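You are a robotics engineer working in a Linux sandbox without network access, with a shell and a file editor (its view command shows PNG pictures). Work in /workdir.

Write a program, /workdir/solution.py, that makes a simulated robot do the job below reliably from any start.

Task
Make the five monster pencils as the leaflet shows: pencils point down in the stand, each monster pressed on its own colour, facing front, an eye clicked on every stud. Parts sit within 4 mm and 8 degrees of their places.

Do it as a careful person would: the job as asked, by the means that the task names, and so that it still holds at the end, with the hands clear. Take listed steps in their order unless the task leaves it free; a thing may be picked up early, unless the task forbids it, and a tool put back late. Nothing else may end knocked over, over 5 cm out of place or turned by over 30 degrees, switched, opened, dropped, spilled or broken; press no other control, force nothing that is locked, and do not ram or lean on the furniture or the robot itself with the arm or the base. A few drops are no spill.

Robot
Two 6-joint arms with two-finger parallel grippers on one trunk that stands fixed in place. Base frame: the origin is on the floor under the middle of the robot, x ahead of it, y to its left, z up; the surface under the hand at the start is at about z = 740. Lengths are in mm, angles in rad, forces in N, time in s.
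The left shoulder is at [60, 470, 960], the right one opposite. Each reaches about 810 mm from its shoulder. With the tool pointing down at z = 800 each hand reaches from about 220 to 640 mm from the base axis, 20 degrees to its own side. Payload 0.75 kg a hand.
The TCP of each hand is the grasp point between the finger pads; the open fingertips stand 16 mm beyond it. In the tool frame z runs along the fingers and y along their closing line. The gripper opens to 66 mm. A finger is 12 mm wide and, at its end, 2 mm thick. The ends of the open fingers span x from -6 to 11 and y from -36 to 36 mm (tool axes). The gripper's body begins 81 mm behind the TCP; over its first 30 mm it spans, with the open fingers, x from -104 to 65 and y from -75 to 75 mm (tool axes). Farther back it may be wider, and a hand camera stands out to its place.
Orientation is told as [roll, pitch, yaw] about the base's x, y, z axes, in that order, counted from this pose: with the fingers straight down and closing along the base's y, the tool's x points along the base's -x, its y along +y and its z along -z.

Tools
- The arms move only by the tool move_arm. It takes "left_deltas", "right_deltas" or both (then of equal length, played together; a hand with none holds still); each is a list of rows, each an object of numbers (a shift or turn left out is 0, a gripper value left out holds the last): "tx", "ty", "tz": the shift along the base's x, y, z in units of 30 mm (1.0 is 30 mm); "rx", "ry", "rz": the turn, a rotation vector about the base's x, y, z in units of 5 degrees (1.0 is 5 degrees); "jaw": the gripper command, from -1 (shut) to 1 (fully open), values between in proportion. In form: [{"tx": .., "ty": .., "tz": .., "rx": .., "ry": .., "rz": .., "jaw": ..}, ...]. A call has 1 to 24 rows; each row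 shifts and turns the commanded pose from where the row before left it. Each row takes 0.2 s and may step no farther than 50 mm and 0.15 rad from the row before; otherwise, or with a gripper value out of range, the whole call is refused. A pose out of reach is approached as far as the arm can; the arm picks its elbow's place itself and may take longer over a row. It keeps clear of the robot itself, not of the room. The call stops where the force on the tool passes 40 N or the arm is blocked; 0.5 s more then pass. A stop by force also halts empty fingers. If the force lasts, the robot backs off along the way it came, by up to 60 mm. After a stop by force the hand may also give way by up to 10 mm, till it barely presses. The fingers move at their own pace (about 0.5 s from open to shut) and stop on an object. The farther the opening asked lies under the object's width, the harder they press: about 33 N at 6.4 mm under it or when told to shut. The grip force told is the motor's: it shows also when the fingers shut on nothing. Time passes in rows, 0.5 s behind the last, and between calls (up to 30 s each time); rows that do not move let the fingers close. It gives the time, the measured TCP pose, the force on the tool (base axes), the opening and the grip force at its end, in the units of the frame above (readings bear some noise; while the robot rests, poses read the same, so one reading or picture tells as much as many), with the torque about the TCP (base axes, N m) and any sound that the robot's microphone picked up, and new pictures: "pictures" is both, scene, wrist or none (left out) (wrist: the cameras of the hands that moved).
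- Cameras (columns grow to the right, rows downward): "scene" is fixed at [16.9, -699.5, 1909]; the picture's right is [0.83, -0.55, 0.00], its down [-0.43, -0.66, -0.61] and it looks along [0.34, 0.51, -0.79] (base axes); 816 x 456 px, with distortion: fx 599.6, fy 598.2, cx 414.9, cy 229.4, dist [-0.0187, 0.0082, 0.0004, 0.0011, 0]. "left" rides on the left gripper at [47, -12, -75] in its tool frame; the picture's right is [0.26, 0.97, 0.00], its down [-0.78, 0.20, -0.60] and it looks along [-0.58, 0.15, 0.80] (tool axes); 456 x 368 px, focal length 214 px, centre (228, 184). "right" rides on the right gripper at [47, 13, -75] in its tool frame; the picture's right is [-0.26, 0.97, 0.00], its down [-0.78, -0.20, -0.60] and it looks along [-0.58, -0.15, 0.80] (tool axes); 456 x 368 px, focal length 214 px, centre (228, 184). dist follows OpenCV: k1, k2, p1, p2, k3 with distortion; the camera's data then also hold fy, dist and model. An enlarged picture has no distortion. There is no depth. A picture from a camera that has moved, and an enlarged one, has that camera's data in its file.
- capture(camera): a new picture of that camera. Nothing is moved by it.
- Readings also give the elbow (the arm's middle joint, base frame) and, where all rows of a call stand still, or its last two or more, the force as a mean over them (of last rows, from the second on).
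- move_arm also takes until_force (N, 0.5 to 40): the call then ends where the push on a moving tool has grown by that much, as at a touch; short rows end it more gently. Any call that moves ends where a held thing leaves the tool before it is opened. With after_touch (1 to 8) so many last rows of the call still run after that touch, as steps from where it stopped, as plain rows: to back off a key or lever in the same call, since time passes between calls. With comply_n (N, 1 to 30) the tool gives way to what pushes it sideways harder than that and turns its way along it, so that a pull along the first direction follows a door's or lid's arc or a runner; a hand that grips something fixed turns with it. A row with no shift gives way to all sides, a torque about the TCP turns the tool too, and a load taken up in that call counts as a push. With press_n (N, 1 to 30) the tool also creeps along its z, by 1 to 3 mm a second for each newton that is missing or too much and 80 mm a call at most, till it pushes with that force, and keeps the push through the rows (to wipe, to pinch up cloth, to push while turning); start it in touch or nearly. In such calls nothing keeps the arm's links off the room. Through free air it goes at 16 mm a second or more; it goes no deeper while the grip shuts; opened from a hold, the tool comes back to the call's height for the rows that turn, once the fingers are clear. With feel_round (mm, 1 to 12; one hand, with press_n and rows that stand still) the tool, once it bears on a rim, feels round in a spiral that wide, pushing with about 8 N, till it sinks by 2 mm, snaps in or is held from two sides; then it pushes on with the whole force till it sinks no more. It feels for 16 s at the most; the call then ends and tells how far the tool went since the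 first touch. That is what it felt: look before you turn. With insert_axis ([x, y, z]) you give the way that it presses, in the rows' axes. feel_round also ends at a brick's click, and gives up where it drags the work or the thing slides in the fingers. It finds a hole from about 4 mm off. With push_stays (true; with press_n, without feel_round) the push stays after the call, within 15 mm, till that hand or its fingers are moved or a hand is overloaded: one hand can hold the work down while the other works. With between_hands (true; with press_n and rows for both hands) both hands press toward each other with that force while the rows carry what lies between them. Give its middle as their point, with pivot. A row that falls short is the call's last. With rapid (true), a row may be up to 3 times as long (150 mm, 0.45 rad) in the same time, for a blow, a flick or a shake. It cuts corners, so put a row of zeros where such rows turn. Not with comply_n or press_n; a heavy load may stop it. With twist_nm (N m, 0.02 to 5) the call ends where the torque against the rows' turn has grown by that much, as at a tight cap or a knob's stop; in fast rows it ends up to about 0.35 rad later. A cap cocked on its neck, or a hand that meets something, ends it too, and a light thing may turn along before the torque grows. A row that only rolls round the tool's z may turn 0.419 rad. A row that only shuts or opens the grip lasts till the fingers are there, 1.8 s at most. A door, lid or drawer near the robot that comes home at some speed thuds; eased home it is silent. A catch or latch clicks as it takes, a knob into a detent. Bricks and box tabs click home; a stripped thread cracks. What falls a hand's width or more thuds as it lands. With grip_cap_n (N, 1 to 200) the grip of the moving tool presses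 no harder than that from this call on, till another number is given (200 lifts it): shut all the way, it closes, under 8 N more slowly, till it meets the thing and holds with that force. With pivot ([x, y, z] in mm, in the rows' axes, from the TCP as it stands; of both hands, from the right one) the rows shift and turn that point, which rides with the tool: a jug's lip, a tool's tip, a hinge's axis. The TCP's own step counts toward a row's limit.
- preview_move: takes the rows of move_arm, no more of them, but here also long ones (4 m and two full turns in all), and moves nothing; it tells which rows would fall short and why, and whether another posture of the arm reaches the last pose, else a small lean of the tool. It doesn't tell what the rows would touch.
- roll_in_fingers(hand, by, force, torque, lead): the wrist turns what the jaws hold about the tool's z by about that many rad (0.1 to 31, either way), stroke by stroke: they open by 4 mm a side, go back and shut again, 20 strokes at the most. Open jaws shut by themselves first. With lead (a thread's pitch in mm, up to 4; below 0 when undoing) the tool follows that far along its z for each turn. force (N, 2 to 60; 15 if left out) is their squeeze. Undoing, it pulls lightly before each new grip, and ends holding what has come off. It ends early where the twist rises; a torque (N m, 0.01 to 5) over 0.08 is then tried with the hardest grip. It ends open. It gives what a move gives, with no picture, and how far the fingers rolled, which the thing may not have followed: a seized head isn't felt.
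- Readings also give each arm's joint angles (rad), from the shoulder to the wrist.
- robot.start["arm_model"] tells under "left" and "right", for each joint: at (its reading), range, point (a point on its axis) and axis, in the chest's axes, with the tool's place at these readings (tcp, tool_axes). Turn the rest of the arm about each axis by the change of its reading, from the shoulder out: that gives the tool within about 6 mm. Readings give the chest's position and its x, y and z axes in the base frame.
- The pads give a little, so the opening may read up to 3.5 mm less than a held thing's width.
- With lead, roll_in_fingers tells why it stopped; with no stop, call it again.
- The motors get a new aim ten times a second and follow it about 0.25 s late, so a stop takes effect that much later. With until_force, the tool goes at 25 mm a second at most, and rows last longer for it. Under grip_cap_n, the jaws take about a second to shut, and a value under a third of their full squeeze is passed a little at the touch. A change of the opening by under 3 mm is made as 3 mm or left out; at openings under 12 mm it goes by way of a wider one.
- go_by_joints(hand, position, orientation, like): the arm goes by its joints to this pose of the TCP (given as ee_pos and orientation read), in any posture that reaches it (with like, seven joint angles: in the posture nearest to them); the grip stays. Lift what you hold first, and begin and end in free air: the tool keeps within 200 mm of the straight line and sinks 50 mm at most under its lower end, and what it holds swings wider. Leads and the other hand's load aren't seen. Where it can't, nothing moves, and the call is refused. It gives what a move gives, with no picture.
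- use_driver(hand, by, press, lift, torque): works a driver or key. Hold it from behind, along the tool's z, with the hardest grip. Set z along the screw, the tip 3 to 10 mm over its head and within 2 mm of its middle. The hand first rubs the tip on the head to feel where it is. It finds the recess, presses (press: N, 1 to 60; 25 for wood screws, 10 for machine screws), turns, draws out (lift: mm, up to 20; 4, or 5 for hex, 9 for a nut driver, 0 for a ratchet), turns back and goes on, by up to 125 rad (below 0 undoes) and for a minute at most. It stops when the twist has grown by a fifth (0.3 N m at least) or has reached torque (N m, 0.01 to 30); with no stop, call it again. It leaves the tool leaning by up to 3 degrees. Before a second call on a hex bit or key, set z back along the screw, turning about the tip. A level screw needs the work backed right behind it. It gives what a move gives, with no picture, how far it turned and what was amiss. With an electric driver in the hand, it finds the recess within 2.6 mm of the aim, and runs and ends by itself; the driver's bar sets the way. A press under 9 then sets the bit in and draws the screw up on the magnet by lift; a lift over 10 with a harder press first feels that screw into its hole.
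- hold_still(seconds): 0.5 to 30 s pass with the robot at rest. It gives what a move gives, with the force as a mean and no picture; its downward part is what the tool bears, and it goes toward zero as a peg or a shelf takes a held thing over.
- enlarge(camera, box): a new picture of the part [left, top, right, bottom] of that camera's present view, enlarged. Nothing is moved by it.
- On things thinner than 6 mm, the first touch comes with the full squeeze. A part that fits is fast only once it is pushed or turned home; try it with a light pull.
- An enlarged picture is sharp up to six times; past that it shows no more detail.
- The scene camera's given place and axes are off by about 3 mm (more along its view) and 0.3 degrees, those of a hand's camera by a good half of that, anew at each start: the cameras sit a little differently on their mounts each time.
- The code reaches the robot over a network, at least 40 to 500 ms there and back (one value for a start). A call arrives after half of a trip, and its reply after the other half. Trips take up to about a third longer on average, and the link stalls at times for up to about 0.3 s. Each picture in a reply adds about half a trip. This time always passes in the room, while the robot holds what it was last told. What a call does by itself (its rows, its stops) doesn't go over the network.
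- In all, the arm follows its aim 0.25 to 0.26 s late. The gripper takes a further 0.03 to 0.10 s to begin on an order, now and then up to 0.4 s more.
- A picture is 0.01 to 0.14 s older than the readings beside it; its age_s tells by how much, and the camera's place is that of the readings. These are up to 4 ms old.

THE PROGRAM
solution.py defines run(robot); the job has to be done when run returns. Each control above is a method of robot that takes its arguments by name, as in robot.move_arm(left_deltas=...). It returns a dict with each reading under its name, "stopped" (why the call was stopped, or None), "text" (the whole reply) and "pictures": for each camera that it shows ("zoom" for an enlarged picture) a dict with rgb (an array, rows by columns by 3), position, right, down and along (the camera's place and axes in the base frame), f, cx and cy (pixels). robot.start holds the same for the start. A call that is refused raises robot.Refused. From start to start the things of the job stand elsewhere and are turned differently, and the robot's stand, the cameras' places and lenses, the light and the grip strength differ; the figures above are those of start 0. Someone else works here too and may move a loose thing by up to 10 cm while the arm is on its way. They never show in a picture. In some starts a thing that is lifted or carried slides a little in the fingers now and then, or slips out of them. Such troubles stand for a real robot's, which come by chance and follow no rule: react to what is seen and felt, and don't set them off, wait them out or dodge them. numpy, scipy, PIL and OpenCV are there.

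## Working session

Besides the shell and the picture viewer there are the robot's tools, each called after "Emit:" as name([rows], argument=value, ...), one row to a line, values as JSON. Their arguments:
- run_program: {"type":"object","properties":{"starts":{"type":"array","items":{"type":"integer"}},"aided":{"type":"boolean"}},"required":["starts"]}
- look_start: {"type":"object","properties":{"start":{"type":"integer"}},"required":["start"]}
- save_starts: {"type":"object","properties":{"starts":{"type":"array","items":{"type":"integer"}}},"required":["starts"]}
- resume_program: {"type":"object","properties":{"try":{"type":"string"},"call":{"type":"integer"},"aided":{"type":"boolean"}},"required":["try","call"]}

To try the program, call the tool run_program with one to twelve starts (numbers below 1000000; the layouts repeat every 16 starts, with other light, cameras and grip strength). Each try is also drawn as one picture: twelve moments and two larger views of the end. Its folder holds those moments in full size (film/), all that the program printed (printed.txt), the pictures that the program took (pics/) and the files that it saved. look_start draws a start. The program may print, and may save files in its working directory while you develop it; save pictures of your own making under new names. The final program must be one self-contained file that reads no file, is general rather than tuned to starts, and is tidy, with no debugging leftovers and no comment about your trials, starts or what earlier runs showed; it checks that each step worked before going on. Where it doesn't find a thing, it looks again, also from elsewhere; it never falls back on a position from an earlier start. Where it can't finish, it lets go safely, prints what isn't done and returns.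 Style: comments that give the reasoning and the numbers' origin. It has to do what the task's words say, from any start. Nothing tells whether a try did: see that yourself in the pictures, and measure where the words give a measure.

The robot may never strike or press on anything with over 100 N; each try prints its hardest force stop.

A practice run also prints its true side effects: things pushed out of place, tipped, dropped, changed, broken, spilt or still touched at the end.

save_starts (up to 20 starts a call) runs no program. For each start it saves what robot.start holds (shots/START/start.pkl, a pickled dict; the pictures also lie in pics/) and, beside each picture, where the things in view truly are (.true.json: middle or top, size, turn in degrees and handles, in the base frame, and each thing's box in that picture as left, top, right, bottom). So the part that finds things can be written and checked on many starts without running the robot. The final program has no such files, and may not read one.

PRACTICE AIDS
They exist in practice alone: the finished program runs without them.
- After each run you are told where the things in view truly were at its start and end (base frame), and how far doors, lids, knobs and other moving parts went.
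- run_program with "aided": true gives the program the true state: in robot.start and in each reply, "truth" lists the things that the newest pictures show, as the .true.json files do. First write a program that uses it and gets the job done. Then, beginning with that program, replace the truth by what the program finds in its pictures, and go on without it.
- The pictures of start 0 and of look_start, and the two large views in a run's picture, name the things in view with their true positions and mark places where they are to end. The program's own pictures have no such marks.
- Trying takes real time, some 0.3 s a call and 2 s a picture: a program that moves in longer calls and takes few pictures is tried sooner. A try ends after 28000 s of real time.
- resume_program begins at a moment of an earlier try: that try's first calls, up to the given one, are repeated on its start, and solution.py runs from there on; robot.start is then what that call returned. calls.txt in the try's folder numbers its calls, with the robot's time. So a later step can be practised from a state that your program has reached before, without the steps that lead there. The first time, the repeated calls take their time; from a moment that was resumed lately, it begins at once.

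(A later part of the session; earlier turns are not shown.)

```bash
cd /workdir; cat src/d_see.py; cat dev/off.py; grep -n "TROUBLE\|^== " runs/033_start107/o.txt | cut -c1-150
```

```text
# ---------------------------------------------------------------- what pictures show

# The leaflet's order, from the robot's left, with each colour's hue, the hue's spread (degrees)
# and its least saturation. Orange needs much, as wood has its hue; blue some, as the wall has.
COLOURS = {'green': (95, 40, 0.3), 'purple': (280, 30, 0.25), 'orange': (24, 9, 0.6),
           'blue': (220, 18, 0.38), 'red': (358, 13, 0.4)}


class Sheet:
    """Pictures resampled on a square grid of points, `step` apart along two unit directions."""

    def __init__(self, centre, directions, half, step):
        self.centre, self.directions, self.step = centre, np.array(directions), step
        self.at = self.offsets(*np.broadcast_to(half, 2))
        self.grid = centre + self.at @ self.directions

    def offsets(self, across, along=None):
        ticks = [np.arange(-n, n + 1) * self.step for n in (int(across / self.step), int((along or across) / self.step))]
        return np.stack(np.meshgrid(*ticks), -1)

    def show(self, rgb):
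        self.rgb = rgb.astype(np.float32)
        self.hue, self.saturation, self.value = np.moveaxis(cv2.cvtColor(self.rgb, cv2.COLOR_RGB2HSV), -1, 0)
        self.grey = self.rgb.mean(2)

    def blur(self, image, sigma):
        return cv2.GaussianBlur(image.astype(np.float32), (0, 0), sigma / self.step)

    def hued(self, colour):
        hue, spread, _ = COLOURS[colour]
        return ramp(np.abs((self.hue - hue + 180) % 360 - 180), 1.5 * spread, spread) * (self.value > 12)

    def tint(self, colour):
        least = COLOURS[colour][2]
        return self.hued(colour) * ramp(self.saturation, least - 0.08, least + 0.08)

    def mean(self, image, where):
        """The mean of an image over a mask (made from `offsets`), laid round each grid point."""
        return cv2.filter2D(image.astype(np.float32), -1, where / where.sum(), borderType=cv2.BORDER_REPLICATE)

    def ring(self, image, inner, outer, squash=1.):
        r = norm(self.offsets(outer) / [1, squash], axis=2)
        return self.mean(image, (r >= inner) & (r <= outer))

    def all_round(self, radius, squash=1.):
        """The darkest of eight spots on a circle round each point."""
        at = self.offsets(1.5 * radius) / [1, squash]
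        return np.min([self.mean(self.grey, norm(at - radius * way, axis=2) < 0.33 * radius)
                       for way in turn(2, np.arange(8) * np.pi / 4)[:, :2, 0]], 0)

    def dark_spot(self, radius, around, squash=1.):
        """How much darker a disc round each point is than all on a circle `around` it, as a share."""
        return 1 - (self.ring(self.grey, 0, radius, squash) + 3) / (self.all_round(around, squash) + 3)

    def rim(self, shade, mask, sigma, faint):
        """Round each point: the share of a mask's outline across which the shade falls outward.

        A fall of `faint` for each mm counts half, and no stronger one counts more than whole.
        """
        slope, inward = (np.array(np.gradient(self.blur(image, sigma), self.step)) for image in (shade, mask))
        slope, inward = slope / (norm(slope, axis=0) + faint), inward / norm(inward, axis=0).sum()
        return sum(cv2.filter2D(a, -1, b) for a, b in zip(slope, inward))

    def best(self, score):
        """The grid point with the highest score, and that score."""
        i = np.unravel_index(np.argmax(score), score.shape)
        return self.grid[i], score[i]


class Mosaic(Sheet):
    """The median of some views on a plane, level unless told; sharp for what lies in that plane."""

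    def __init__(self, views, centre, half, step, directions=np.eye(3)[:2]):
        super().__init__(centre, directions, half, step)
        self.layers, self.usable = [], []
        for view in views:      # a view flatter than 25 degrees is mostly hidden by other things
            steep = np.abs(unit(self.grid - view.place) @ np.cross(*directions)) > 0.42
            self.usable.append(steep & (view.sample(self.grid, view.open) > 0))
            self.layers.append(np.where(self.usable[-1][..., None], view.sample(self.grid), np.uint8(255)))
        count, ranked = np.sum(self.usable, 0), np.sort(self.layers, axis=0)
        self.show(np.mean([np.take_along_axis(ranked, k[None, ..., None], 0)[0]
                           for k in (np.maximum(count - 1, 0) // 2, count // 2)], 0))
        self.seen = count >= min(2, len(views) // 3 + 1)

    def agreement(self):
        """How well the views' fine detail coincides."""
        detail = []
        for layer, usable in zip(self.layers, self.usable):
            shade = np.log(layer + np.float32(20))
            inner = cv2.erode(usable.astype(np.uint8), np.ones((int(20 / self.step),) * 2))
            detail.append((shade - self.blur(shade, 4)) * inner[..., None])
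        return (np.sum(detail, 0) ** 2).sum() - np.square(detail).sum()


def cylinder(radius, low, high, axes=np.eye(3)):
    """Points round both rims of a cylinder along the z of `axes`."""
    rim = radius * turn(2, np.arange(24) * np.pi / 12)[:, :, 0]
    return np.r_[rim + low * UP, rim + high * UP] @ axes.T


class Patch(Sheet):
    """One view round a point, upright and square to the line of sight."""

    def __init__(self, view, centre, half, step=0.2):
        self.sight = unit(centre - view.place)
        right = unit(np.cross(self.sight, UP))
        super().__init__(centre, [right, np.cross(right, self.sight)], half, step)
        self.view, self.open = view, view.sample(self.grid, view.open) > 0
        self.show(view.sample(self.grid))

    def outline(self, size, *bodies):
        """A mask, `size` to each side, of how convex bodies (as points round the origin) show here."""
        mask = np.zeros(self.offsets(size).shape[:2], np.uint8)
        for body in bodies:
            nearer = 1 / (1 + body @ self.sight / norm(self.centre - self.view.place))
            corners = (nearer[:, None] * body @ self.directions.T / self.step + len(mask) // 2) * 16
            cv2.fillConvexPoly(mask, cv2.convexHull(corners.round().astype(np.int32)), 1, shift=4)
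        return mask

    def contrast(self, feature, mask, rim):
        """Round each point: the feature just within the mask's edge, less that just outside it."""
        depth = [cv2.distanceTransform(m, cv2.DIST_L2, 5) * self.step for m in (mask, 1 - mask)]
        inside, outside = (self.mean(feature, (d > 0) & (d < rim)) for d in depth)
        return inside - outside

    def seen_from(self, score, offset):
        """A score for a thing at this offset from a point, as a score for that point."""
        nearer = 1 / (1 + offset @ self.sight / norm(self.centre - self.view.place))
        shift = nearer * self.directions @ offset / self.step
        return cv2.warpAffine(score, np.c_[np.eye(2), -shift], score.shape[::-1])

    def peak(self, score, reach):
        """The middle of the score's highest peak within reach of the centre, as a sighting."""
        score = np.where(norm(self.at, axis=2) <= reach, score, 0)
        top, height = self.best(score)
        weight = np.maximum(score - 0.85 * height, 0) * (norm(self.grid - top, axis=2) < 2) + 1e-12
        self.found = np.tensordot(weight / weight.sum(), self.grid), height  #dev
        return Sighting(self.view.place, np.tensordot(weight / weight.sum(), self.grid), height)


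class Sighting(NamedTuple):
    """A line of sight from a camera through a point, and how plain the thing there was."""
    camera: np.ndarray
    point: np.ndarray
    score: float

    def nearest(self, point):
        ray = unit(self.point - self.camera)
        return self.camera + ray * (ray @ (point - self.camera))

    def at_height(self, z):
        return self.camera + (self.point - self.camera) * (z - self.camera[2]) / (self.point[2] - self.camera[2])


def meeting(sightings, guess=None):
    """Where lines of sight meet, and by how much they miss; a guess settles what they leave open."""
    places = np.array([s.camera for s in sightings])
    rays = unit(np.array([s.point for s in sightings]) - places)
    if guess is None:
        point = crossing(places, rays)
    else:
        point = crossing(np.r_[places, [guess] * 3], np.r_[rays, np.eye(3)], [1.] * len(rays) + [1e-3] * 3)
    return point, norm(np.cross(point - places, rays), axis=1).max()


"""offline: load a survey run and calibrate"""
import os,sys,pickle; os.environ['LOGF']='/dev/null'; exec(open('/workdir/solution.py').read()); OUT=sys.stdout
sys.path.insert(0,'/workdir/dev'); from u import grid
class FakeRobot:
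    def __init__(s,n): s.start=pickle.load(open(f'/workdir/shots/{n%16}/start.pkl','rb'))
def survey_of(run):
    D=pickle.load(open(f'/workdir/runs/{run}/D.pkl','rb')); rig=Rig(FakeRobot(int(run.split('start')[1])),World()); shots=[]
    for name,reading,rgb,mount,lens,truth in D:
        arm=rig.arms[name=='right']; arm.mount=arm.told_mount=mount; arm.lens=lens; arm.reading=reading
        v=arm.view(dict(rgb=rgb,f=lens[0],cx=lens[1][0],cy=lens[1][1])); v.truth=truth; shots.append((arm,reading,v))
    return rig,shots
def mk(d):
    v=View.__new__(View); v.__dict__.update(d); return v
def views_of(r): return [mk(d) for n,d in pickle.load(open(f'/tmp/{r}.pkl','rb'))]
def loadv(run):
    L=[]
    with open(f'/workdir/runs/{run}/views.pkl','rb') as f:
        while 1:
            try: L.append(mk(pickle.load(f)))
            except EOFError: break
    return L
def patch(v,c,half,n=120):
    z=unit(c-v.place); x=unit(np.cross(z,UP)); y=np.cross(z,x); g=np.linspace(-half,half,n)
    return v.sample(c+g[None,:,None]*x+g[:,None,None]*y)
def save(ims,n,f='/tmp/a.png'): cv2.imwrite(f,grid([np.ascontiguousarray(i[...,::-1]) if i.ndim==3 else i for i in ims],n))
def survey_views(run): return [mk({**d,'arm':n}) for n,d in pickle.load(open(f'/workdir/runs/{run}/survey.pkl','rb'))]
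SHIFT={0:(0,0),8:(0,0),10:(0,0),12:(0,0),1:(-50,0),3:(-50,0),2:(-50,50),4:(-100,150),5:(0,50),6:(-50,100),14:(-50,100),7:(-100,0),9:(-100,0),11:(0,100),13:(0,100),15:(-100,100)}
TP=dict(purple=233,red=271,blue=309,green=347,orange=385); TM=dict(green=(530,-242,-81),orange=(530,-317,-93),purple=(615,-205,-90),red=(615,-280,-85),blue=(615,-355,-104))
def surveyed(run):
    S,cal,marks,T=pickle.load(open(f'/workdir/runs/{run}/S.pkl','rb')); n=int(run.split('start')[1]); rig=Rig(FakeRobot(n),World())
    for a,(o,m) in zip(rig.arms,cal): a.offset,a.mount=o,m
    return rig,[(rig.arms[nm=='right'],r,p) for nm,r,p in S],marks,T,np.r_[SHIFT[n%16],0]
R22=['022_start%d'%n for n in (8,20,23,27,30,31,34,44)]
def top(m): return np.ascontiguousarray(np.clip(m,0,255).astype(np.uint8).swapaxes(0,1)[::-1,::-1])
def prep(r):
    rig,shots,marks,T,d=surveyed(r)
    for arm in rig.arms:
        V=[a.view(p,q) for a,q,p in shots if a is arm][:6]
        m=Mosaic(V,np.array([440.,100-200*arm.side,749]),(120,200),8); px=m.rgb[m.seen&(m.value<250)]; b=px[:,2]/px[:,0]; g=np.median((px/px.mean(1,keepdims=True))[b>np.median(b)],0); arm.balance=1/g
    return [a.view(p,q) for a,q,p in shots],marks,T,d
def old(n):
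    V=loadv(f'021_start{n}'); S=survey_views(f'021_start{n}')
    for v in V+S: v.open=np.ones(v.rgb.shape[:2],np.uint8)
    m=Mosaic([S[k] for k in (12,13,14,15)],np.array([440.,-100,749]),(120,200),8); px=m.rgb[m.seen&(m.value<250)&(m.value>70)]; b=px[:,2]/px[:,0]; g=np.median((px/px.mean(1,keepdims=True))[b>np.median(b)],0)
    for v in V: v.rgb=np.minimum(v.rgb/g,255).astype(np.uint8)
    return V
def mark(v,c,half,n,*pts):
    im=patch(v,c,half,n).copy(); z=unit(c-v.place); x=unit(np.cross(z,UP)); y=np.cross(z,x)
    for p,r in pts:
        d=p-v.place; d=d*((c-v.place)@z)/(d@z)+v.place-c; cv2.circle(im,(int(16*((d@x+half)/2/half*(n-1))),int(16*((d@y+half)/2/half*(n-1)))),int(16*r*n/2/half),(0,255,0),1,cv2.LINE_AA,4)
    return im
import base64
class Rb: start={}
def ck(r,n): return restore(Rb,base64.b64encode(open(f'/workdir/runs/{r}/ck_{n}.pkl','rb').read()))
69:== stand_pencil green pencil time 234.5
116:== check_pencil green pencil time 374.8
121:== stand_pencil purple pencil time 389.4
168:== check_pencil purple pencil time 505.1
173:== stand_pencil orange pencil time 516.0
220:== check_pencil orange pencil time 625.2
225:== stand_pencil blue pencil time 635.1
272:== check_pencil blue pencil time 755.0
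277:== stand_pencil red pencil time 769.5
327:== check_pencil red pencil time 882.8
332:== press_monster green monster time 897.1
444:== turn_front green monster time 1103.8
451:== press_monster purple monster time 1115.6
558:== turn_front purple monster time 1331.3
587:== press_monster orange monster time 1408.4
745:TROUBLE the orange monster does not click onto its pencil 825
767:== check_pencil orange pencil time 1697.9
772:== press_monster orange monster time 1712.4
801:TROUBLE the orange monster has slid in the fingers 886
823:== check_pencil orange pencil time 1835.0
828:== press_monster orange monster time 1840.4
906:TROUBLE the orange monster does not click onto its pencil 994
927:== check_pencil orange pencil time 2005.0
932:== press_monster orange monster time 2014.3
960:TROUBLE the thing at [526. 141. 932.] is not as expected 1051
981:== check_pencil orange pencil time 2127.7
986:== press_monster orange monster time 2135.1
1047:== turn_front orange monster time 2238.1
1054:== press_monster blue monster time 2257.9
1124:== turn_front blue monster time 2371.8
1154:== press_monster red monster time 2460.0
1219:== turn_front red monster time 2569.6
1226:== press_eye green monster time 2590.6
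1275:TROUBLE the eye has slid in the fingers 1374
1301:== turn_front green monster time 2716.1
1329:== press_eye green monster time 2784.2
1379:== press_eye purple monster time 2861.0
1427:== press_eye purple monster time 2934.5
1481:== press_eye orange monster time 3044.2
1526:== press_eye orange monster time 3122.2
1577:== press_eye blue monster time 3232.2
1654:TROUBLE the eye does not click onto the blue monster 1777
1682:== turn_front blue monster time 3387.9
1689:== press_eye blue monster time 3415.2
1762:TROUBLE the eye does not click onto the blue monster 1896
1786:== turn_front blue monster time 3582.8
1841:== press_eye blue monster time 3752.4
1921:TROUBLE the eye does not click onto the blue monster 2078
1946:== turn_front blue monster time 3924.4
1977:== press_eye blue monster time 4017.4
2030:== press_eye red monster time 4110.7
2056:TROUBLE the eye has slid in the fingers 2231
2079:== turn_front red monster time 4224.7
2134:== press_eye red monster time 4361.0
2183:== press_eye red monster time 4439.9
2284:TROUBLE the eye does not click onto the red monster 2473
```

```bash
cd /workdir; sed -n 587,745p runs/033_start107/o.txt | grep -v "travel\|draw\|look \[" | cut -c1-170
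```

```text
== press_monster orange monster time 1408.4
  face right [ 527.  -217.   815.5] 0.53
  face right [ 533.3 -219.2  793.5] 1.37
   monster [ 533.4 -218.8  793.3] -2.87 pair -2.0 scores 0.59 0.42 0.78 miss 0.19 lean [0. 0.] ([530.0, -217.0, 792.0], -4.0, 0)
  choose 2.92 inf (array([363. ,  37. , 777.5]), np.float64(90.0))
  grip orange monster right az 0.0 tilt 28.0 slant 0.0 xz -0.47 cost 0.8
   twice [ 533.4 -218.9  816. ] d [-0.  -0.1  0.7] miss 0.0 scores 0.54 0.43
   settle right 2 [ 0.2 -0.1  0.7] [ 0.4  0.4 -0.2]
   settle right 1 [-0.3  0.1  0.6] [-0.3 -0.2  0.3]
   gripped orange monster 44.0 [ 0.   0.1 -0.7] [ 0.4  0.1 -1.2] ('T', array([ 3.4, -1.9,  2. ]), 1, 0)
   lifted [ 3.6  3.4 55.7] ('T', array([ 3. , -2.4,  1.7]), 1, 1)
    down [-0.9 -0.8 23.6] [ 1.5 -1.  -0.4] lag 3.84 [2.8 2.4 3.1]
    down [-1.5 -2.6 17.4] [ 0.9 -1.  -0.1] lag 3.34 [-6.8 -9.9  2.3]
    down [-1.6 -0.2 15.5] [ 1.3 -0.7 -0.2] lag 3.08 [-6.4 -9.9  3.3]
    down [ 0.5 -0.3 12.7] [ 0.8 -1.  -0.2] lag 3.05 [-6.9 -9.6  2.7]
    down [ 0.8  0.7 11.2] [ 0.9 -0.8 -0.5] lag 2.43 [-6.  -8.4  2.4]
    down [-0.4  1.5 10.7] [ 0.9 -0.7 -0.4] lag 3.49 [ 0.3 -0.7  2.7]
    down [-1.   0.1  8.5] [ 0.7 -0.7  0.2] lag 3.82 [-3.5 -3.8  2.8]
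    down [-0.5 -1.   5.6] [ 0.3 -0.3 -0.5] lag 3.49 [-4.6 -5.2  2.6]
    down [-0.7 -1.   4.2] [ 0.2 -0.3 -0.5] lag 3.83 [-8.4 -9.5  2.6]
    down [-1.3  0.1  2.2] [ 0.5 -0.3  0.2] lag 3.13 [ -7.2 -10.2   3. ]
    down [ 2.  -0.5  0.8] [ 0.3 -0.3 -0.3] lag 2.35 [-5.1 -6.1  3.5]
    down [1.  0.6 1. ] [ 0.6  0.  -0.3] lag 3.48 [-3.7 -4.2  3.3]
    down [0.5 0.4 0.8] [ 0.5 -0.   0.1] lag 4.79 [-3.  -3.8  4.3]
    down [0.5 0.5 0.8] [ 0.6 -0.1  0.3] lag 6.17 [-2.  -3.   4.3]
    down [0.5 0.6 0.8] [0.5 0.  0.1] lag 7.61 [ -6.6 -10.1   5.9]
   relaxed [362.4  34.8 778.6] 90.21 [-3.9 -5.2  0.7] 44.0 ('T', array([ 4.4, -2.2,  2.6]), 0, 2)
   opened [ 0.1 -0.5  0.4] 62.0 ('T', array([ 5.4, -2.2,  2.6]), 0, 2)
  face right [363.   37.  799.5] 0.47
  face right [361.6  33.9 777.5] 0.33
   monster [361.1  34.  777.5] 89.6 pair 88.0 scores 0.67 0.33 0.8 miss 0.24 lean [0. 0.] ([357.0, 37.0, 776.0], 90.0, 2)
  choose 1.11 1.11 None
  grip orange monster left az -84.0 tilt 40.0 slant 0.0 xz -0.64 cost 1.11
   twice [363.9  35.3 797.7] d [ 2.8  1.3 -1.8] miss 0.06 scores 0.34 0.48
   settle left 1 [ 0.2 -0.2 -0.1] [ 0.1 -0.2  0.2]
   settle left 6 [-0.2  0.3 -0.1] [-0.   0.1 -0.3]
   gripped orange monster 30.6 [ 0.2  0.3 -0. ] [-0.5  1.1  0.2] ('T', array([ 6.9,  0.3, -0.3]), 1, 1)
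   lifted [ 0.2 -0.7 49.4] ('T', array([ 8.1, -1.4, -4.9]), -2, 1)
   yaw 0.0
   twice [519.9 122.4 930.6] d [ 0.3  1.4 -0.9] miss 0.07 scores 0.84 0.8
   hover [-8.1  5.4 -0.9] ('T', array([ 4.1, -6.4, -3.4]), -3, 1) ([521.0, 122.0, 842.0], 0.0, 5)
   imprint [-1.5 -3.9] 0.36 0.23
    down [ 0.3 -1.1 20.2] [-0.5 -2.3  0.3] lag -6.14 [-5.3  4.1 -1.5]
    down [-0.5 -0.  15.1] [-0.  -1.7  0.3] lag -5.6 [-6.4  4.5  0. ]
    down [-0.5 -0.2  9.6] [ 0.3 -1.3  0.3] lag -6.12 [-4.7  2.8  1.4]
    down [ 0.3 -0.4  8.5] [-0.1 -1.3  0.6] lag -4.54 [ 2.  -1.3  3.5]
    down [0.7 0.5 5.2] [ 0.3 -1.   1. ] lag -4.67 [-3.3  2.5  0.5]
    down [-0.6  0.3  4.8] [ 0.3 -0.8  0.7] lag -4.79 [-4.1  1.5  1. ]
    down [-0.9 -0.2  4.9] [ 0.1 -0.6  0.6] lag -5.02 [-4.2  2.   0. ]
    down [-0.9 -0.2  4.8] [ 0.1 -0.6  0.6] lag -4.73 [-4.6  1.  -0.7]
    down [-0.6 -0.2  4.9] [ 0.1 -1.   0.3] lag -4.59 [-9.   4.2 -0.8]
    down [-0.3  0.1  5.1] [ 0.1 -0.9  0.4] lag -3.06 [-3.1  1.4  1.7]
    down [-0.   0.3  2.5] [ 0.2 -0.6  0.5] lag -3.35 [-9.1  3.5 -0.4]
    down [0.1 0.3 1.8] [ 0.2 -0.5  0.5] lag -2.35 [-6.5  2.6  0.4]
    down [-0.  -0.3  0.5] [ 0.  -0.4  0.4] lag -1.99 [-4.6  2.5  1.6]
    down [ 1.  -0.6 -0.7] [-0.1 -0.6  0.3] lag -1.48 [-1.8  0.5  2.2]
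    down [ 0.   0.2 -4.5] [0.  0.  0.3] lag -2.19 [-7.4  3.4  1.1]
    down [-0.  -0.2 -4.7] [-0.1  0.1  0.2] lag -0.99 [-3.4  1.4  2.9]
    down [ 0.2 -0.5 -5.1] [-0.2  0.2  0.3] lag -0.06 [-10.3   4.3   3.9]
    down [ 0.8 -1.  -5.2] [-0.4 -0.  -0.1] lag 0.69 [-8.1  4.2  4. ]
   imprint [-1.5 -3.9] 0.35 0.23
    press [-0.2 -0.4 -4.9] [-0.6 -0.1 -0.3] lag -1.86 [-10.2   3.4   2.9]
    press [ 1.2 -0.2 -4.9] [-0.6 -0.3  0. ] lag 0.71 [ 0.4 -0.1  7.2]
    press [-0.1 -1.5 -5.1] [-0.5 -0.   0.1] lag 3.14 [ 1.   0.4 10.5]
    press [-0.5 -1.6 -5.3] [-0.4  0.1 -0.1] lag 5.04 [-8.1  4.5 10.4]
    press [-0.  -2.1 -5.2] [-0.3 -0.1  0.1] lag 7.42 [-7.5  4.4 12.8]
    press [ 1.5 -1.9 -5.4] [-0.3 -0.6 -0. ] lag 9.93 [-2.  -0.4 19.4]
    press [ 1.  -1.7 -5.5] [-0.2 -0.5 -0. ] lag 12.45 [ 2.2 -2.1 23.3]
    press [ 0.8 -1.5 -5.4] [-0.3 -0.4 -0. ] lag 14.98 [ 3.8 -2.9 27.4]
    press [ 0.5 -1.4 -5.6] [-0.7 -0.2 -0.2] lag 17.27 [ 2.4 -3.2 28.3]
    press [ 0.2 -0.9 -5.8] [-0.7  0.1  0.1] lag 19.94 [-1.1 -1.2 29.9]
    press [-0.2 -0.6 -5.9] [-0.6  0.1 -0.1] lag 22.42 [-3.4  0.1 32.7]
   NO CLICK [-0.2 -0.6 -5.9]
   BLOCKED
   twice [520.  116.7 930.6] d [ 0.1 -5.7 -0. ] miss 0.11 scores 0.82 0.73
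   hover [-8.  -0.3 -0.9] ('T', array([ 3.7, -6.4, -3.8]), -3, 1) ([521.0, 120.0, 842.0], -1.0, 4)
   imprint [-1.5 -3.9] 0.35 0.22
    down [-0.7 -0.9 21.4] [-1.3 -2.1 -0. ] lag -4.64 [ 4.3 -1.3  3. ]
    down [-0.  -0.3 15.2] [-0.8 -1.7  0.4] lag -4.6 [-6.2  3.5 -1. ]
    down [ 0.4 -0.3 12.2] [-0.7 -1.7  0.3] lag -3.29 [ 1.3 -1.   3.4]
    down [0.3 1.2 5.6] [-0.  -0.9  0.8] lag -3.64 [-1.5  0.   2.1]
    down [-0.7 -0.4  4.2] [-0.3 -0.7  0.4] lag -4.93 [ 1.  -0.2  2.7]
    down [-0.6 -0.6  3.9] [-0.3 -0.9  0.3] lag -4.86 [ 3.5 -1.4  2.8]
    down [-0.4  0.1  2.8] [-0.  -0.9  0.4] lag -5.03 [-7.1  2.8 -0.8]
    down [-1.   0.   1.1] [ 0.2 -0.5  0.7] lag -3.99 [-1.6  3.1  1.8]
    down [-0.5 -0.8 -1.1] [ 0.1 -0.5  0.7] lag -4.2 [-5.3  3.4  0.4]
    down [ 0.5 -0.8 -1.6] [ 0.1 -0.9  0.5] lag -3.12 [-0.1  0.1  3.2]
    down [ 0.5 -0.6 -4.5] [ 0.3 -0.8  0.4] lag -3.06 [ 2.4 -1.1  3.7]
    down [ 0.2 -0.3 -5.3] [ 0.3 -0.6  0.3] lag -2.0 [-7.9  2.8  3.7]
    down [ 0.7 -0.4 -5.4] [ 0.3 -0.7  0.5] lag -0.51 [-0.9  1.2  6.5]
    down [ 0.2 -1.1 -5.3] [-0.3 -0.2  0.7] lag 0.35 [-0.1 -1.3  7.9]
    down [ 0.2 -0.9 -5.5] [-0.2 -0.3  0.5] lag 1.91 [ 1.4 -0.4 13.5]
   imprint [-1.5 -3.9] 0.35 0.25
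    press [-0.5 -0.5 -5. ] [-0.  -0.8  0.2] lag 1.97 [-10.3   3.4   6.7]
    press [ 0.2 -0.8 -5.1] [-0.2 -0.7  0.3] lag 3.75 [-8.6  3.6 10. ]
    press [ 0.6 -1.2 -5.2] [-0.5 -0.6  0.4] lag 5.56 [-1.8  1.6 12.7]
    press [-0.4 -1.2 -5.3] [-0.5 -0.5 -0.1] lag 7.29 [-8.8  3.4 13.1]
    press [-0.1 -0.9 -5.4] [-0.5 -0.5 -0.1] lag 9.64 [-0.8  0.  17.5]
    press [ 0.5  0.1 -5.5] [-0.5 -0.2  0.2] lag 11.7 [-7.   2.9 17.5]
    press [ 0.8  0.  -5.4] [-0.5 -0.2  0.3] lag 13.95 [-7.4  2.8 19.2]
    press [ 1.1 -0.3 -5.5] [-0.6 -0.5 -0.1] lag 16.01 [-10.6   4.2  20.8]
    press [ 0.  -0.8 -5.7] [-0.5  0.  -0.2] lag 17.17 [-11.    3.8  23. ]
    press [ 0.9 -0.9 -5.4] [-0.6 -0.2 -0.2] lag 19.6 [-3.  -0.4 27.3]
    press [ 1.1 -0.9 -5.6] [-0.6 -0.2 -0.1] lag 22.0 [-1.8 -0.2 31.1]
    press [ 1.5 -1.2 -5.6] [-0.7 -0.2 -0. ] lag 24.23 [-0.7 -1.  33. ]
   NO CLICK [ 1.5 -1.2 -5.6]
   BLOCKED
TROUBLE the orange monster does not click onto its pencil 825
```

```bash
cd /workdir; for r in 033_start107 033_start103 033_start96 032_start80 032_start85 032_start91; do echo "### $r"; grep -n "imprint\|CLICK\|TROUBLE\|^== press\|hover\|gripped\|lifted" runs/$r/o.txt | grep -v pencil\ [0-9] | cut -c1-135 | awk 'BEGIN{p=0} /== press/{p=1} p' > /tmp/$r.sum; done; sed -n 1,200p /tmp/033_start107.sum | sed 's/array//g; s/  */ /g'
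```

```text
### 033_start107
### 033_start103
### 033_start96
### 032_start80
### 032_start85
### 032_start91
332:== press_monster green monster time 897.1
348: gripped green monster 43.0 [ 0.2 -0.2 -0.2] [ 0.5 0. -0.5] ('T', ([ 4.3, -1.9, 1.5]), 4, 0)
356: lifted [-0.8 -1.4 48.8] ('T', ([ 4.5, -2.3, 1.3]), 4, 0)
396: gripped green monster 43.6 [ 1. -1.8 0.3] [ 0.5 -2.1 0.2] ('T', ([ 6.3, -2.5, -0.7]), -1, 4)
403: lifted [ 0.3 1.4 47.3] ('T', ([ 4.6, -1.1, -1.4]), -1, 4)
410: hover [-3.8 5.6 0.2] ('T', ([ 5.1, -2.9, 1.2]), -1, 3) ([523.0, 254.0, 842.0], 7.0, 3)
411: imprint [0. 0.] 0.78 0.78
425: imprint [0. 0.] 0.79 0.79
436: CLICK [ 0.7 -1.2 -28.7]
451:== press_monster purple monster time 1115.6
467: gripped purple monster 44.2 [-0.1 0.3 0.2] [ 0.2 -0.1 -0.1] ('T', ([ 3.1, -2.4, 2.5]), -1, 0)
476: lifted [ 2.4 0.7 52.9] ('T', ([ 2.6, -2.7, 2.3]), -1, 1)
518: gripped purple monster 30.4 [-0.6 -0.3 -0.3] [-0. 0.6 -1. ] ('T', ([ 4.2, -1. , -0.1]), -6, 1)
525: lifted [ 1.6 -1.9 50.9] ('T', ([ 3.8, -0.9, -0.3]), -6, 1)
532: hover [ 6.8 1.1 -0.1] ('T', ([ 4.7, -2.9, 0.8]), -6, 1) ([527.0, 186.0, 842.0], 0.0, 2)
533: imprint [0. 0.] 0.52 0.52
544: imprint [0. 0.] 0.51 0.51
550: CLICK [ 0.6 -3. -28.5]
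572: gripped purple monster 30.4 [ 0.2 -0.1 0.1] [ 0. -0.1 -0. ] ('T', ([ 4.5, -2.5, 2.9]), 0, 3)
587:== press_monster orange monster time 1408.4
603: gripped orange monster 44.0 [ 0. 0.1 -0.7] [ 0.4 0.1 -1.2] ('T', ([ 3.4, -1.9, 2. ]), 1, 0)
611: lifted [ 3.6 3.4 55.7] ('T', ([ 3. , -2.4, 1.7]), 1, 1)
651: gripped orange monster 30.6 [ 0.2 0.3 -0. ] [-0.5 1.1 0.2] ('T', ([ 6.9, 0.3, -0.3]), 1, 1)
658: lifted [ 0.2 -0.7 49.4] ('T', ([ 8.1, -1.4, -4.9]), -2, 1)
665: hover [-8.1 5.4 -0.9] ('T', ([ 4.1, -6.4, -3.4]), -3, 1) ([521.0, 122.0, 842.0], 0.0, 5)
666: imprint [-1.5 -3.9] 0.36 0.23
685: imprint [-1.5 -3.9] 0.35 0.23
697: NO CLICK [-0.2 -0.6 -5.9]
708: hover [-8. -0.3 -0.9] ('T', ([ 3.7, -6.4, -3.8]), -3, 1) ([521.0, 120.0, 842.0], -1.0, 4)
709: imprint [-1.5 -3.9] 0.35 0.22
725: imprint [-1.5 -3.9] 0.35 0.25
738: NO CLICK [ 1.5 -1.2 -5.6]
772:== press_monster orange monster time 1712.4
787: gripped orange monster 30.4 [0.5 0.1 0.2] [-0.1 0.1 0.3] ('T', ([ 4.9, 0.8, -0.5]), -363, 3)
792: lifted [ 0.2 -2.1 51.4] ('T', ([ 5.1, 0.7, -0.1]), -362, 3)
799: hover [-5.9 -3. -0.1] ('T', ([ 4.7, -6.5, -1.8]), -3, 1) ([522.0, 119.0, 842.0], -2.0, 4)
800: imprint [ 0. -2.4] 0.42 0.1
801:TROUBLE the orange monster has slid in the fingers 886
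828:== press_monster orange monster time 1840.4
843: gripped orange monster 30.4 [-0.3 0.1 0.1] [ 0.1 -0.1 -0.1] ('T', ([ 5.1, 0.3, -1.4]), -362, 4)
848: lifted [ 0.6 1.4 50. ] ('T', ([ 4.6, -0.4, -2.4]), -362, 4)
855: hover [-5. -4.1 -0.8] ('T', ([ 4.3, -4.3, -1.4]), -1, 2) ([522.0, 118.0, 842.0], -1.0, 4)
856: imprint [0. 0.] 0.63 0.63
887: hover [-6.7 -3.6 -0.4] ('T', ([ 4.6, -3.4, -1. ]), -2, 2) ([522.0, 118.0, 842.0], 0.0, 4)
888: imprint [0. 0.] 0.61 0.61
932:== press_monster orange monster time 2014.3
947: gripped orange monster 30.4 [ 0.4 0.5 -0.2] [ 0.5 -0.2 -2.1] ('T', ([ 6.4, -1.1, 0.8]), -360, 2)
953: lifted [-0.4 -0.1 50.2] ('T', ([ 5. , -2.1, 1. ]), -361, 3)
960:TROUBLE the thing at [526. 141. 932.] is not as expected 1051
986:== press_monster orange monster time 2135.1
1001: gripped orange monster 30.8 [0.2 0. 1.1] [-0.2 -0.1 -0.2] ('T', ([ 5.9, -2.6, 1.3]), -361, 2)
1007: lifted [ 0. 0.8 49.9] ('T', ([ 5. , -2.7, 1.2]), -361, 2)
1014: hover [-7.3 -3.7 -0.6] ('T', ([ 3.6, -1.9, 2.1]), -2, 1) ([521.0, 118.0, 842.0], 0.0, 4)
1015: imprint [-0.3 0. ] 0.6 0.6
1028: imprint [-0.3 0. ] 0.62 0.62
1038: CLICK [ 2.4 -0.9 -27.5]
1054:== press_monster blue monster time 2257.9
1070: gripped blue monster 39.2 [-0.1 -0.5 -0.4] [-0.4 -0. 0. ] ('T', ([ 4.5, -2.3, 1.6]), -4, 0)
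1079: lifted [-0.1 -0. 53.5] ('T', ([ 4.3, -2.3, 2.1]), -4, 0)
1086: hover [-1.5 2.9 0.9] ('T', ([ 5. , -2.1, 2.5]), -4, 0) ([524.0, 56.0, 842.0], -31.0, 1)
1087: imprint [0. 0.] 0.88 0.88
1101: imprint [0. 0.] 0.87 0.87
1114: CLICK [ 1.8 1.4 -28.6]
1139: gripped blue monster 38.0 [ 0.4 -0.2 -0.3] [ 0.2 -0.3 -0.3] ('T', ([ 3.3, -2.6, 1.2]), 0, 2)
1154:== press_monster red monster time 2460.0
1170: gripped red monster 34.8 [ 0.1 -0.1 0.2] [0.5 0.4 0.3] ('T', ([ 2.5, -2.6, 1.7]), 0, 1)
1179: lifted [ 1.7 4.5 59.6] ('T', ([ 3.2, -3.1, 1.4]), 2, 1)
1186: hover [-2.8 5.4 0.4] ('T', ([ 3.7, -2.6, 2. ]), 2, 3) ([523.0, -10.0, 842.0], -9.0, 2)
1187: imprint [ 0.3 -0.6] 0.76 0.76
1198: imprint [ 0.3 -0.6] 0.71 0.71
1209: CLICK [ 1.9 1.1 -28.3]
1226:== press_eye green monster time 2590.6
1240: imprint [ 1.6 -1. ] 0.56 0.06
1241: gripped white eye 17.2 [ 0.1 -0.4 -0. ] [-0.7 1.5 0.2] ('T', ([ 7.7, -1.9, 0.4]), 2, 0)
1242: lifted [-0.4 -0.9 45.9] ('T', ([ 7.3, -2.8, -0.7]), 2, 1)
1248: hover 0 ('T', ([ 7.3, -1.4, 1.8]), 2, 0) ('T', ([ 3.9, -2.9, 1.4]), -1, 4)
1249: imprint [0. 0.] 0.6 0.6
1262: imprint [ 0. -1.2] 0.61 0.23
1273: hover 0 ('T', ([ 6.8, -1.4, 0.2]), 3, 1) ('T', ([ 4.4, -3.4, 0.9]), -2, 4)
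1274: imprint [ 0. -1.2] 0.62 0.22
1275:TROUBLE the eye has slid in the fingers 1374
1315: gripped green monster 37.8 [-1. 0. 0.3] [-0.7 -1.6 -0.1] ('T', ([ 3.6, -3. , 1.4]), 1, 3)
1329:== press_eye green monster time 2784.2
1342: imprint [ 0. -2.3] 0.78 0.03
1343: gripped white eye 17.4 [-2.2 0.4 -1.2] [-5.1 1.3 -0.5] ('T', ([ 6.7, -1.7, -1. ]), 0, 1)
1344: lifted [ 1.2 -0.5 47. ] ('T', ([ 6.9, -2.2, -1. ]), -1, 1)
1350: hover 0 ('T', ([ 6.4, -2. , 1.6]), -1, 1) ('T', ([ 3.8, -3.6, 1.5]), 2, 3)
1351: imprint [0. 0.] 0.7 0.7
1365: imprint [0. 0.] 0.68 0.68
1370: CLICK [ 0.6 -0.6 -1. ]
1379:== press_eye purple monster time 2861.0
1392: imprint [-0.3 -0.3] 0.5 0.5
1393: gripped white eye 17.2 [-0.7 0.7 -0.5] [-1.6 0.6 0.3] ('T', ([ 7.5, -0.7, 1. ]), -1, 1)
1394: lifted [-0.2 -1.7 47.7] ('T', ([ 6.3, -1.4, 0.7]), -1, 0)
1400: hover 1 ('T', ([ 6.3, -3. , 2. ]), 0, 1) ('T', ([ 4.1, -1.9, 0.5]), -4, 4)
1401: imprint [0. 0.] 0.39 0.39
1414: imprint [0. 0.] 0.43 0.43
1418: CLICK [ 1.7 -1.2 0.1]
1427:== press_eye purple monster time 2934.5
1445: imprint [ 1.9 -1. ] 0.42 0.08
1446: gripped white eye 17.6 [-0.2 -0.5 -0. ] [-1.1 1.8 0.5] ('T', ([ 7.7, -2.8, 0.3]), 4, 2)
1447: lifted [ 0.6 0.5 43.2] ('T', ([ 7.2, -2.2, 0.5]), 5, 3)
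1453: hover 0 ('T', ([ 7.7, -2.9, 2.4]), 4, 2) ('T', ([ 3.3, -4. , 1. ]), -4, 4)
1454: imprint [0. 0.] 0.59 0.59
1468: imprint [0. 0.] 0.57 0.57
1472: CLICK [ 0.7 -0.1 0.6]
1481:== press_eye orange monster time 3044.2
1491: imprint [ 2.6 -1.8] 0.5 0.08
1492: gripped white eye 17.2 [ 0.4 -1.3 0.7] [-1.5 2. 2.1] ('T', ([ 5.4, -4.7, 0.4]), -355, 1)
1493: lifted [-2.1 2.1 40.2] ('T', ([ 5.3, -4.6, -0.4]), -355, 1)
1499: hover 1 ('T', ([ 6.7, -0.3, 1.9]), 5, 1) ('T', ([ 4.6, -2. , -0.4]), -2, 3)
1500: imprint [0. 0.2] 0.42 0.42
1526:== press_eye orange monster time 3122.2
1544: imprint [ 1.8 -2.1] 0.33 0.09
1545: gripped white eye 17.6 [ 0.1 -0.3 -0.2] [-2.5 2.4 1.3] False
1546: lifted [-1.5 1.3 42.8] False
1552: hover 0 False ('T', ([ 4.7, -4.3, 0.6]), 2, 3)
1553: imprint [0. 0.] 0.51 0.51
1577:== press_eye blue monster time 3232.2
1588: imprint [ 0.5 -0.7] 0.6 0.6
1589: gripped white eye 17.2 [-0.4 0.2 0.2] [-2.3 0.3 2.1] ('T', ([ 8.8, -2.5, 2.3]), 1, 0)
1590: lifted [ 0.1 0.9 47.6] ('T', ([ 8.8, -2.6, 1.9]), 1, 1)
1596: hover 0 ('T', ([8.5, 0.2, 2.8]), 3, 0) ('T', ([ 4.3, -3. , 2.6]), -1, 3)
1597: imprint [0.2 0.2] 0.43 0.43
1625: hover 0 ('T', ([ 7.6, -0.4, 2.5]), 3, 1) ('T', ([ 3.3, -3. , 2.5]), 0, 3)
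1626: imprint [0.2 0.2] 0.43 0.43
1654:TROUBLE the eye does not click onto the blue monster 1777
1689:== press_eye blue monster time 3415.2
1702: imprint [ 1.6 -0.3] 0.72 0.14
1703: gripped white eye 17.2 [-0.1 -0.1 -0.1] [-3.5 0.6 4.8] ('T', ([0.7, 3.6, 2.6]), 2, 0)
1704: lifted [ 1.3 0.9 45.5] ('T', ([0. , 3.6, 2.1]), 3, 0)
1710: hover 0 ('T', ([8.7, 1.1, 2.6]), 3, 1) ('T', ([ 4.9, -3. , 1.7]), 0, 4)
1711: imprint [-0.2 0. ] 0.49 0.49
1737: hover 0 ('T', ([9.5, 1.3, 3.1]), 3, 1) ('T', ([ 4.5, -3.5, 1.9]), -1, 4)
1738: imprint [-0.2 0.2] 0.5 0.5
1762:TROUBLE the eye does not click onto the blue monster 1896
1801: gripped blue monster 38.4 [0.2 0.2 0. ] [0.9 0.1 0.3] ('T', ([ 5. , -3.7, -0.1]), 1, 4)
1824: gripped blue monster 38.8 [-2.2 0.2 -1.6] [-2.3 0.7 -1.4] ('T', ([ 5.7, -3.6, 0.6]), 0, 4)
1841:== press_eye blue monster time 3752.4
1855: imprint [ 1.2 -0.5] 0.77 0.27
1856: gripped white eye 17.2 [ 0.2 0.3 -0.4] [-3.8 0.6 5.4] ('T', ([-0.2, 4. , 1.9]), 1, 0)
1857: lifted [ 1. 1.2 46.7] ('T', ([-0.3, 3.2, 2.5]), 2, 0)
1863: hover 0 ('T', ([9.6, 1.3, 2.6]), 2, 1) ('T', ([ 4.3, -3.7, 2. ]), -2, 4)
1864: imprint [0. 0.] 0.52 0.52
1897: hover 0 ('T', ([10.1, 1.9, 2.5]), 1, 1) ('T', ([ 5.3, -3.3, 1.9]), -3, 4)
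1898: imprint [0. 0.2] 0.52 0.52
1921:TROUBLE the eye does not click onto the blue monster 2078
1961: gripped blue monster 38.8 [-0.3 0.4 -0.5] [-2. 1.2 -1.2] ('T', ([ 6.7, -4.2, -0.1]), 1, 4)
1977:== press_eye blue monster time 4017.4
1991: imprint [0.5 0.3] 0.79 0.79
1992: gripped white eye 17.2 [-0.1 0.3 -0.1] [-0.1 0.8 0.5] ('T', ([ 3.6, -1.1, 2.5]), -1, 0)
1993: lifted [ 1. 2.9 46.3] ('T', ([ 3.6, -0.2, 2.8]), -1, 0)
1999: hover 0 ('T', ([ 5.6, -1.4, 3.4]), -1, 1) ('T', ([ 5.4, -2.9, 1.5]), -1, 4)
2000: imprint [-0.2 0. ] 0.47 0.47
2030:== press_eye red monster time 4110.7
2046: imprint [ 0.9 -0.7] 0.64 0.47
2047: gripped white eye 17.2 [-0.1 -0.9 0.6] [-2.6 -0.7 3.3] False
2048: lifted [ 1.9 2.9 51.2] False
2054: hover 0 False ('T', ([ 2.7, -2.5, 1.9]), -8, 5)
2055: imprint [-1.6 6.3] 0.37 0.08
2056:TROUBLE the eye has slid in the fingers 2231
2093: gripped red monster 34.0 [ 0.5 -0.1 0.2] [ 1. -0.1 -0.8] ('T', ([ 3.8, -2.3, 2.8]), 3, 5)
2117: gripped red monster 31.6 [-0.4 -0.2 -0.4] [-0.2 -0.5 -0.5] ('T', ([ 4.7, -0.7, 1.2]), 1, 3)
2134:== press_eye red monster time 4361.0
2147: imprint [0. 0.] 0.89 0.89
2148: gripped white eye 17.6 [0.2 0.5 0. ] [0.1 0.5 0.2] False
2149: lifted [-2.1 1.3 46.8] False
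2155: hover 0 False ('T', ([ 4.6, -2.1, 1.3]), 0, 3)
2156: imprint [0. 0.] 0.51 0.51
2183:== press_eye red monster time 4439.9
2193: imprint [ 0.5 -0.2] 0.86 0.86
2194: gripped white eye 17.6 [-0.4 0.3 -0.6] [-0.8 0.7 -0.4] ('T', ([ 2.2, -1.3, 2.4]), 0, 0)
2195: lifted [-0.5 -0.6 45.5] ('T', ([ 2.6, -1.9, 2.9]), -1, 1)
2230: imprint [ 0.7 -0.2] 0.78 0.78
2231: gripped white eye 18.0 [ 0.2 -0.1 0.2] [-2.6 -0.1 4.9] ('T', ([3. , 2.9, 3. ]), -3, 1)
2232: lifted [ 2.2 1.7 46.4] ('T', ([2.1, 2.6, 2.4]), -4, 1)
2238: hover 1 ('T', ([6.6, 1.3, 3.4]), -4, 2) ('T', ([ 4.4, -0.9, 2. ]), 0, 3)
2239: imprint [-0.2 0. ] 0.58 0.58
2265: hover 1 ('T', ([7.5, 0.3, 3.2]), -5, 6) ('T', ([ 4.8, -1.3, 1.8]), -1, 4)
2266: imprint [-0.2 0.3] 0.44 0.44
2284:TROUBLE the eye does not click onto the red monster 2473
```

```bash
cd /workdir; sed -n '828,906p;932,960p' runs/033_start107/o.txt | grep -v "travel\|draw" | sed 's/array//g; s/  */ /g' | cut -c1-170
```

```text
== press_monster orange monster time 1840.4
 face left [363. 237. 799.5] 0.38
 face left [365.2 231.9 777.5] 0.84
 monster [365.3 231.8 777.3] -178.54 pair -178.0 scores 0.66 0.47 0.72 miss 0.12 lean [0. 0.] ([358.0, 234.0, 776.0], 182.0, 2)
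 choose 0.96 0.96 None
 grip orange monster left az -84.0 tilt 40.0 slant 0.0 xz -0.64 cost 0.96
 look [-12 60 0] 20.38 0.54 [26.8] -1.35
 look [0 0 0] 38.4 0.49 [26.8] 0.01
 twice [365.1 234.3 798.6] d [-0.2 2.5 -0.7] miss 0.08 scores 0.48 0.45
 settle left 1 [ 0.4 0.5 -0.5] [-0.2 -0.4 -0.5]
 settle left 3 [-0.1 0.3 0.1] [-0.4 -0.3 -0.2]
 gripped orange monster 30.4 [-0.3 0.1 0.1] [ 0.1 -0.1 -0.1] ('T', ([ 5.1, 0.3, -1.4]), -362, 4)
 lifted [ 0.6 1.4 50. ] ('T', ([ 4.6, -0.4, -2.4]), -362, 4)
 yaw 0.0
 look [ 0 -60 0] 33.21 0.64 [61.8] -2.0
 look [0 0 0] 16.81 0.74 [39.6] 0.77
 twice [523. 112.9 930.7] d [ 0.2 1. -0.8] miss 0.02 scores 0.86 0.79
 hover [-5. -4.1 -0.8] ('T', ([ 4.3, -4.3, -1.4]), -1, 2) ([522.0, 118.0, 842.0], -1.0, 4)
 imprint [0. 0.] 0.63 0.63
 down [-1. 0.1 16.3] [-0.5 -2. 0. ] lag -6.06 [ 4.4 -2.2 2.2]
 down [-1.1 0.3 15.5] [-0.6 -1.9 0.2] lag -2.97 [ 2.5 -0.4 3.6]
 down [ 0.2 0.3 11. ] [-0.6 -1.9 0.8] lag -1.27 [ 2.1 -1.4 3.6]
 down [-0. 0.2 6.4] [-0.5 -1.1 1.3] lag -2.74 [-7.8 3.7 -0.4]
 down [-0.7 0.4 3.2] [-0.1 -0.7 1. ] lag -3.72 [-10.4 6.2 -1.8]
 down [-0.4 0.3 3.3] [-0.1 -1. 0.6] lag -3.86 [-6.7 4.5 0. ]
 down [ 0.6 -0.4 4.6] [-0.2 -1.2 0.6] lag -4.05 [-11. 6. -2.]
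 down [-0.4 0.3 3.7] [ 0.2 -1. 0.6] lag -3.59 [-7.9 4.9 -1.9]
 down [-0.3 0.1 3.7] [ 0.2 -1. 0.6] lag -3.9 [-6.5 4.6 -1.8]
 down [-0.3 0.1 1.9] [ 0.2 -0.5 1. ] lag -3.37 [-9.2 5.3 -1.3]
 down [-0.1 -0.1 -1.3] [ 0.4 -0.4 0.7] lag -4.45 [-10.3 4.5 -1.5]
 down [ 0.6 -0.1 -1.6] [ 0.4 -0.8 0.4] lag -3.18 [-4.4 2.5 1.7]
 down [-0.1 -0.8 -2.3] [ 0.3 -0.6 0.4] lag -2.14 [-8.6 3.8 1.2]
 down [-0. -0.9 -2.5] [ 0.3 -0.6 0.4] lag -0.87 [-8.7 4. 1.3]
 down [ 0.6 -0.9 -2.9] [ 0.5 -0.2 0.9] lag -0.4 [-9.9 4.8 3.3]
 down [ 0.2 -1. -3. ] [ 0.6 -0.5 0.4] lag 0.83 [-8.8 4. 5.6]
 down [-0.1 -1.2 -3.1] [ 0.6 -0.4 0.1] lag 1.6 [-9.6 4.3 7.8]
 down [ 0.1 -1.8 -3.1] [ 0.6 -0.2 0.2] lag 2.27 [-9.9 3.6 7.9]
 down [ 0.6 -1.7 -3.2] [ 0.6 -0.3 0.3] lag 3.65 [-1. 0.5 12.1]
 down [ 1.4 -2. -3.3] [ 0.5 -0.6 0.2] lag 5.24 [ 3.5 -1.8 16.8]
 BLOCKED
 look [ 0 -60 0] 31.81 0.64 [61.8] -2.0
 look [6 0 0] 18.05 0.71 [33.7] 0.68
 twice [521.3 113.4 931.1] d [-1.7 0.6 0.4] miss 0.09 scores 0.87 0.8
 hover [-6.7 -3.6 -0.4] ('T', ([ 4.6, -3.4, -1. ]), -2, 2) ([522.0, 118.0, 842.0], 0.0, 4)
 imprint [0. 0.] 0.61 0.61
 down [ 1.3 -0.9 22. ] [-0.8 -2.2 -0.4] lag -5.89 [ 0.9 -0.5 2.2]
 down [-0.6 0.2 15.3] [-0.5 -1.3 -0. ] lag -4.4 [ 2.2 -0.9 3.5]
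 down [ 0.9 0.2 10.1] [-0.2 -1.2 0.3] lag -4.45 [ 3.1 -0.5 2.9]
 down [0.1 0.2 4.3] [ 0. -0.7 0.5] lag -4.99 [-3.7 2.3 1.3]
 down [-0.7 -0.4 1.2] [-0. -0.4 0.3] lag -5.6 [-4.9 2.8 0.7]
 down [ 0.2 -0.4 1. ] [-0. -0.6 0.2] lag -4.34 [0.9 1.1 2.6]
 down [ 0. -0.3 -1.3] [ 0.1 -0.5 0.3] lag -4.05 [0.6 0. 3. ]
 down [-0.7 0. -3.2] [ 0.3 -0.1 0.2] lag -3.6 [-8.6 4.3 0.8]
 down [-0.5 0.4 -3.4] [ 0.4 -0.2 0.2] lag -2.07 [-6.9 4.1 3.4]
 down [-0.3 0.1 -3.3] [ 0.3 -0.2 0.2] lag -0.61 [-3.6 2.5 5.5]
 down [ 0.7 -1.1 -3.4] [ 0. -0.4 0.3] lag 0.26 [-2.7 2.4 6.8]
 down [ 2.3 -1.5 -3.6] [-0.1 -0.8 0.4] lag 1.56 [ 0.4 -0.4 10.2]
 BLOCKED
TROUBLE the orange monster does not click onto its pencil 994
== press_monster orange monster time 2014.3
 face left [363. 237. 799.5] 0.56
 face left [363.8 233.6 777.5] 0.84
 monster [364. 233.1 777.4] -178.17 pair -178.0 scores 0.65 0.46 0.75 miss 0.27 lean [0. 0.] ([357.0, 236.0, 776.0], 181.0, 0)
 choose 0.97 0.97 None
 grip orange monster left az -84.0 tilt 40.0 slant 0.0 xz -0.64 cost 0.97
 look [-12 60 0] 20.38 0.54 [26.8] -1.34
 look [0 0 0] 38.6 0.49 [26.8] 0.01
 twice [363.4 234.9 798.8] d [-0.5 1.8 -0.6] miss 0.06 scores 0.49 0.47
 settle left 1 [ 0.4 -0.5 0.9] [-0.1 -0.3 -0.6]
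 settle left 1 [-0.4 -0.5 -0.2] [-0.6 -0.1 -0.1]
 gripped orange monster 30.4 [ 0.4 0.5 -0.2] [ 0.5 -0.2 -2.1] ('T', ([ 6.4, -1.1, 0.8]), -360, 2)
 lifted [-0.4 -0.1 50.2] ('T', ([ 5. , -2.1, 1. ]), -361, 3)
 yaw 0.0
 look [ 0 -60 0] 32.39 0.63 [46.2] -2.0
 look [6 0 0] 19.9 0.72 [17.2] 0.4
 twice [546. 127.5 906.4] d [ 19.7 -13.7 -25.1] miss 0.14 scores 0.34 0.37
TROUBLE the thing at [526. 141. 932.] is not as expected 1051
```

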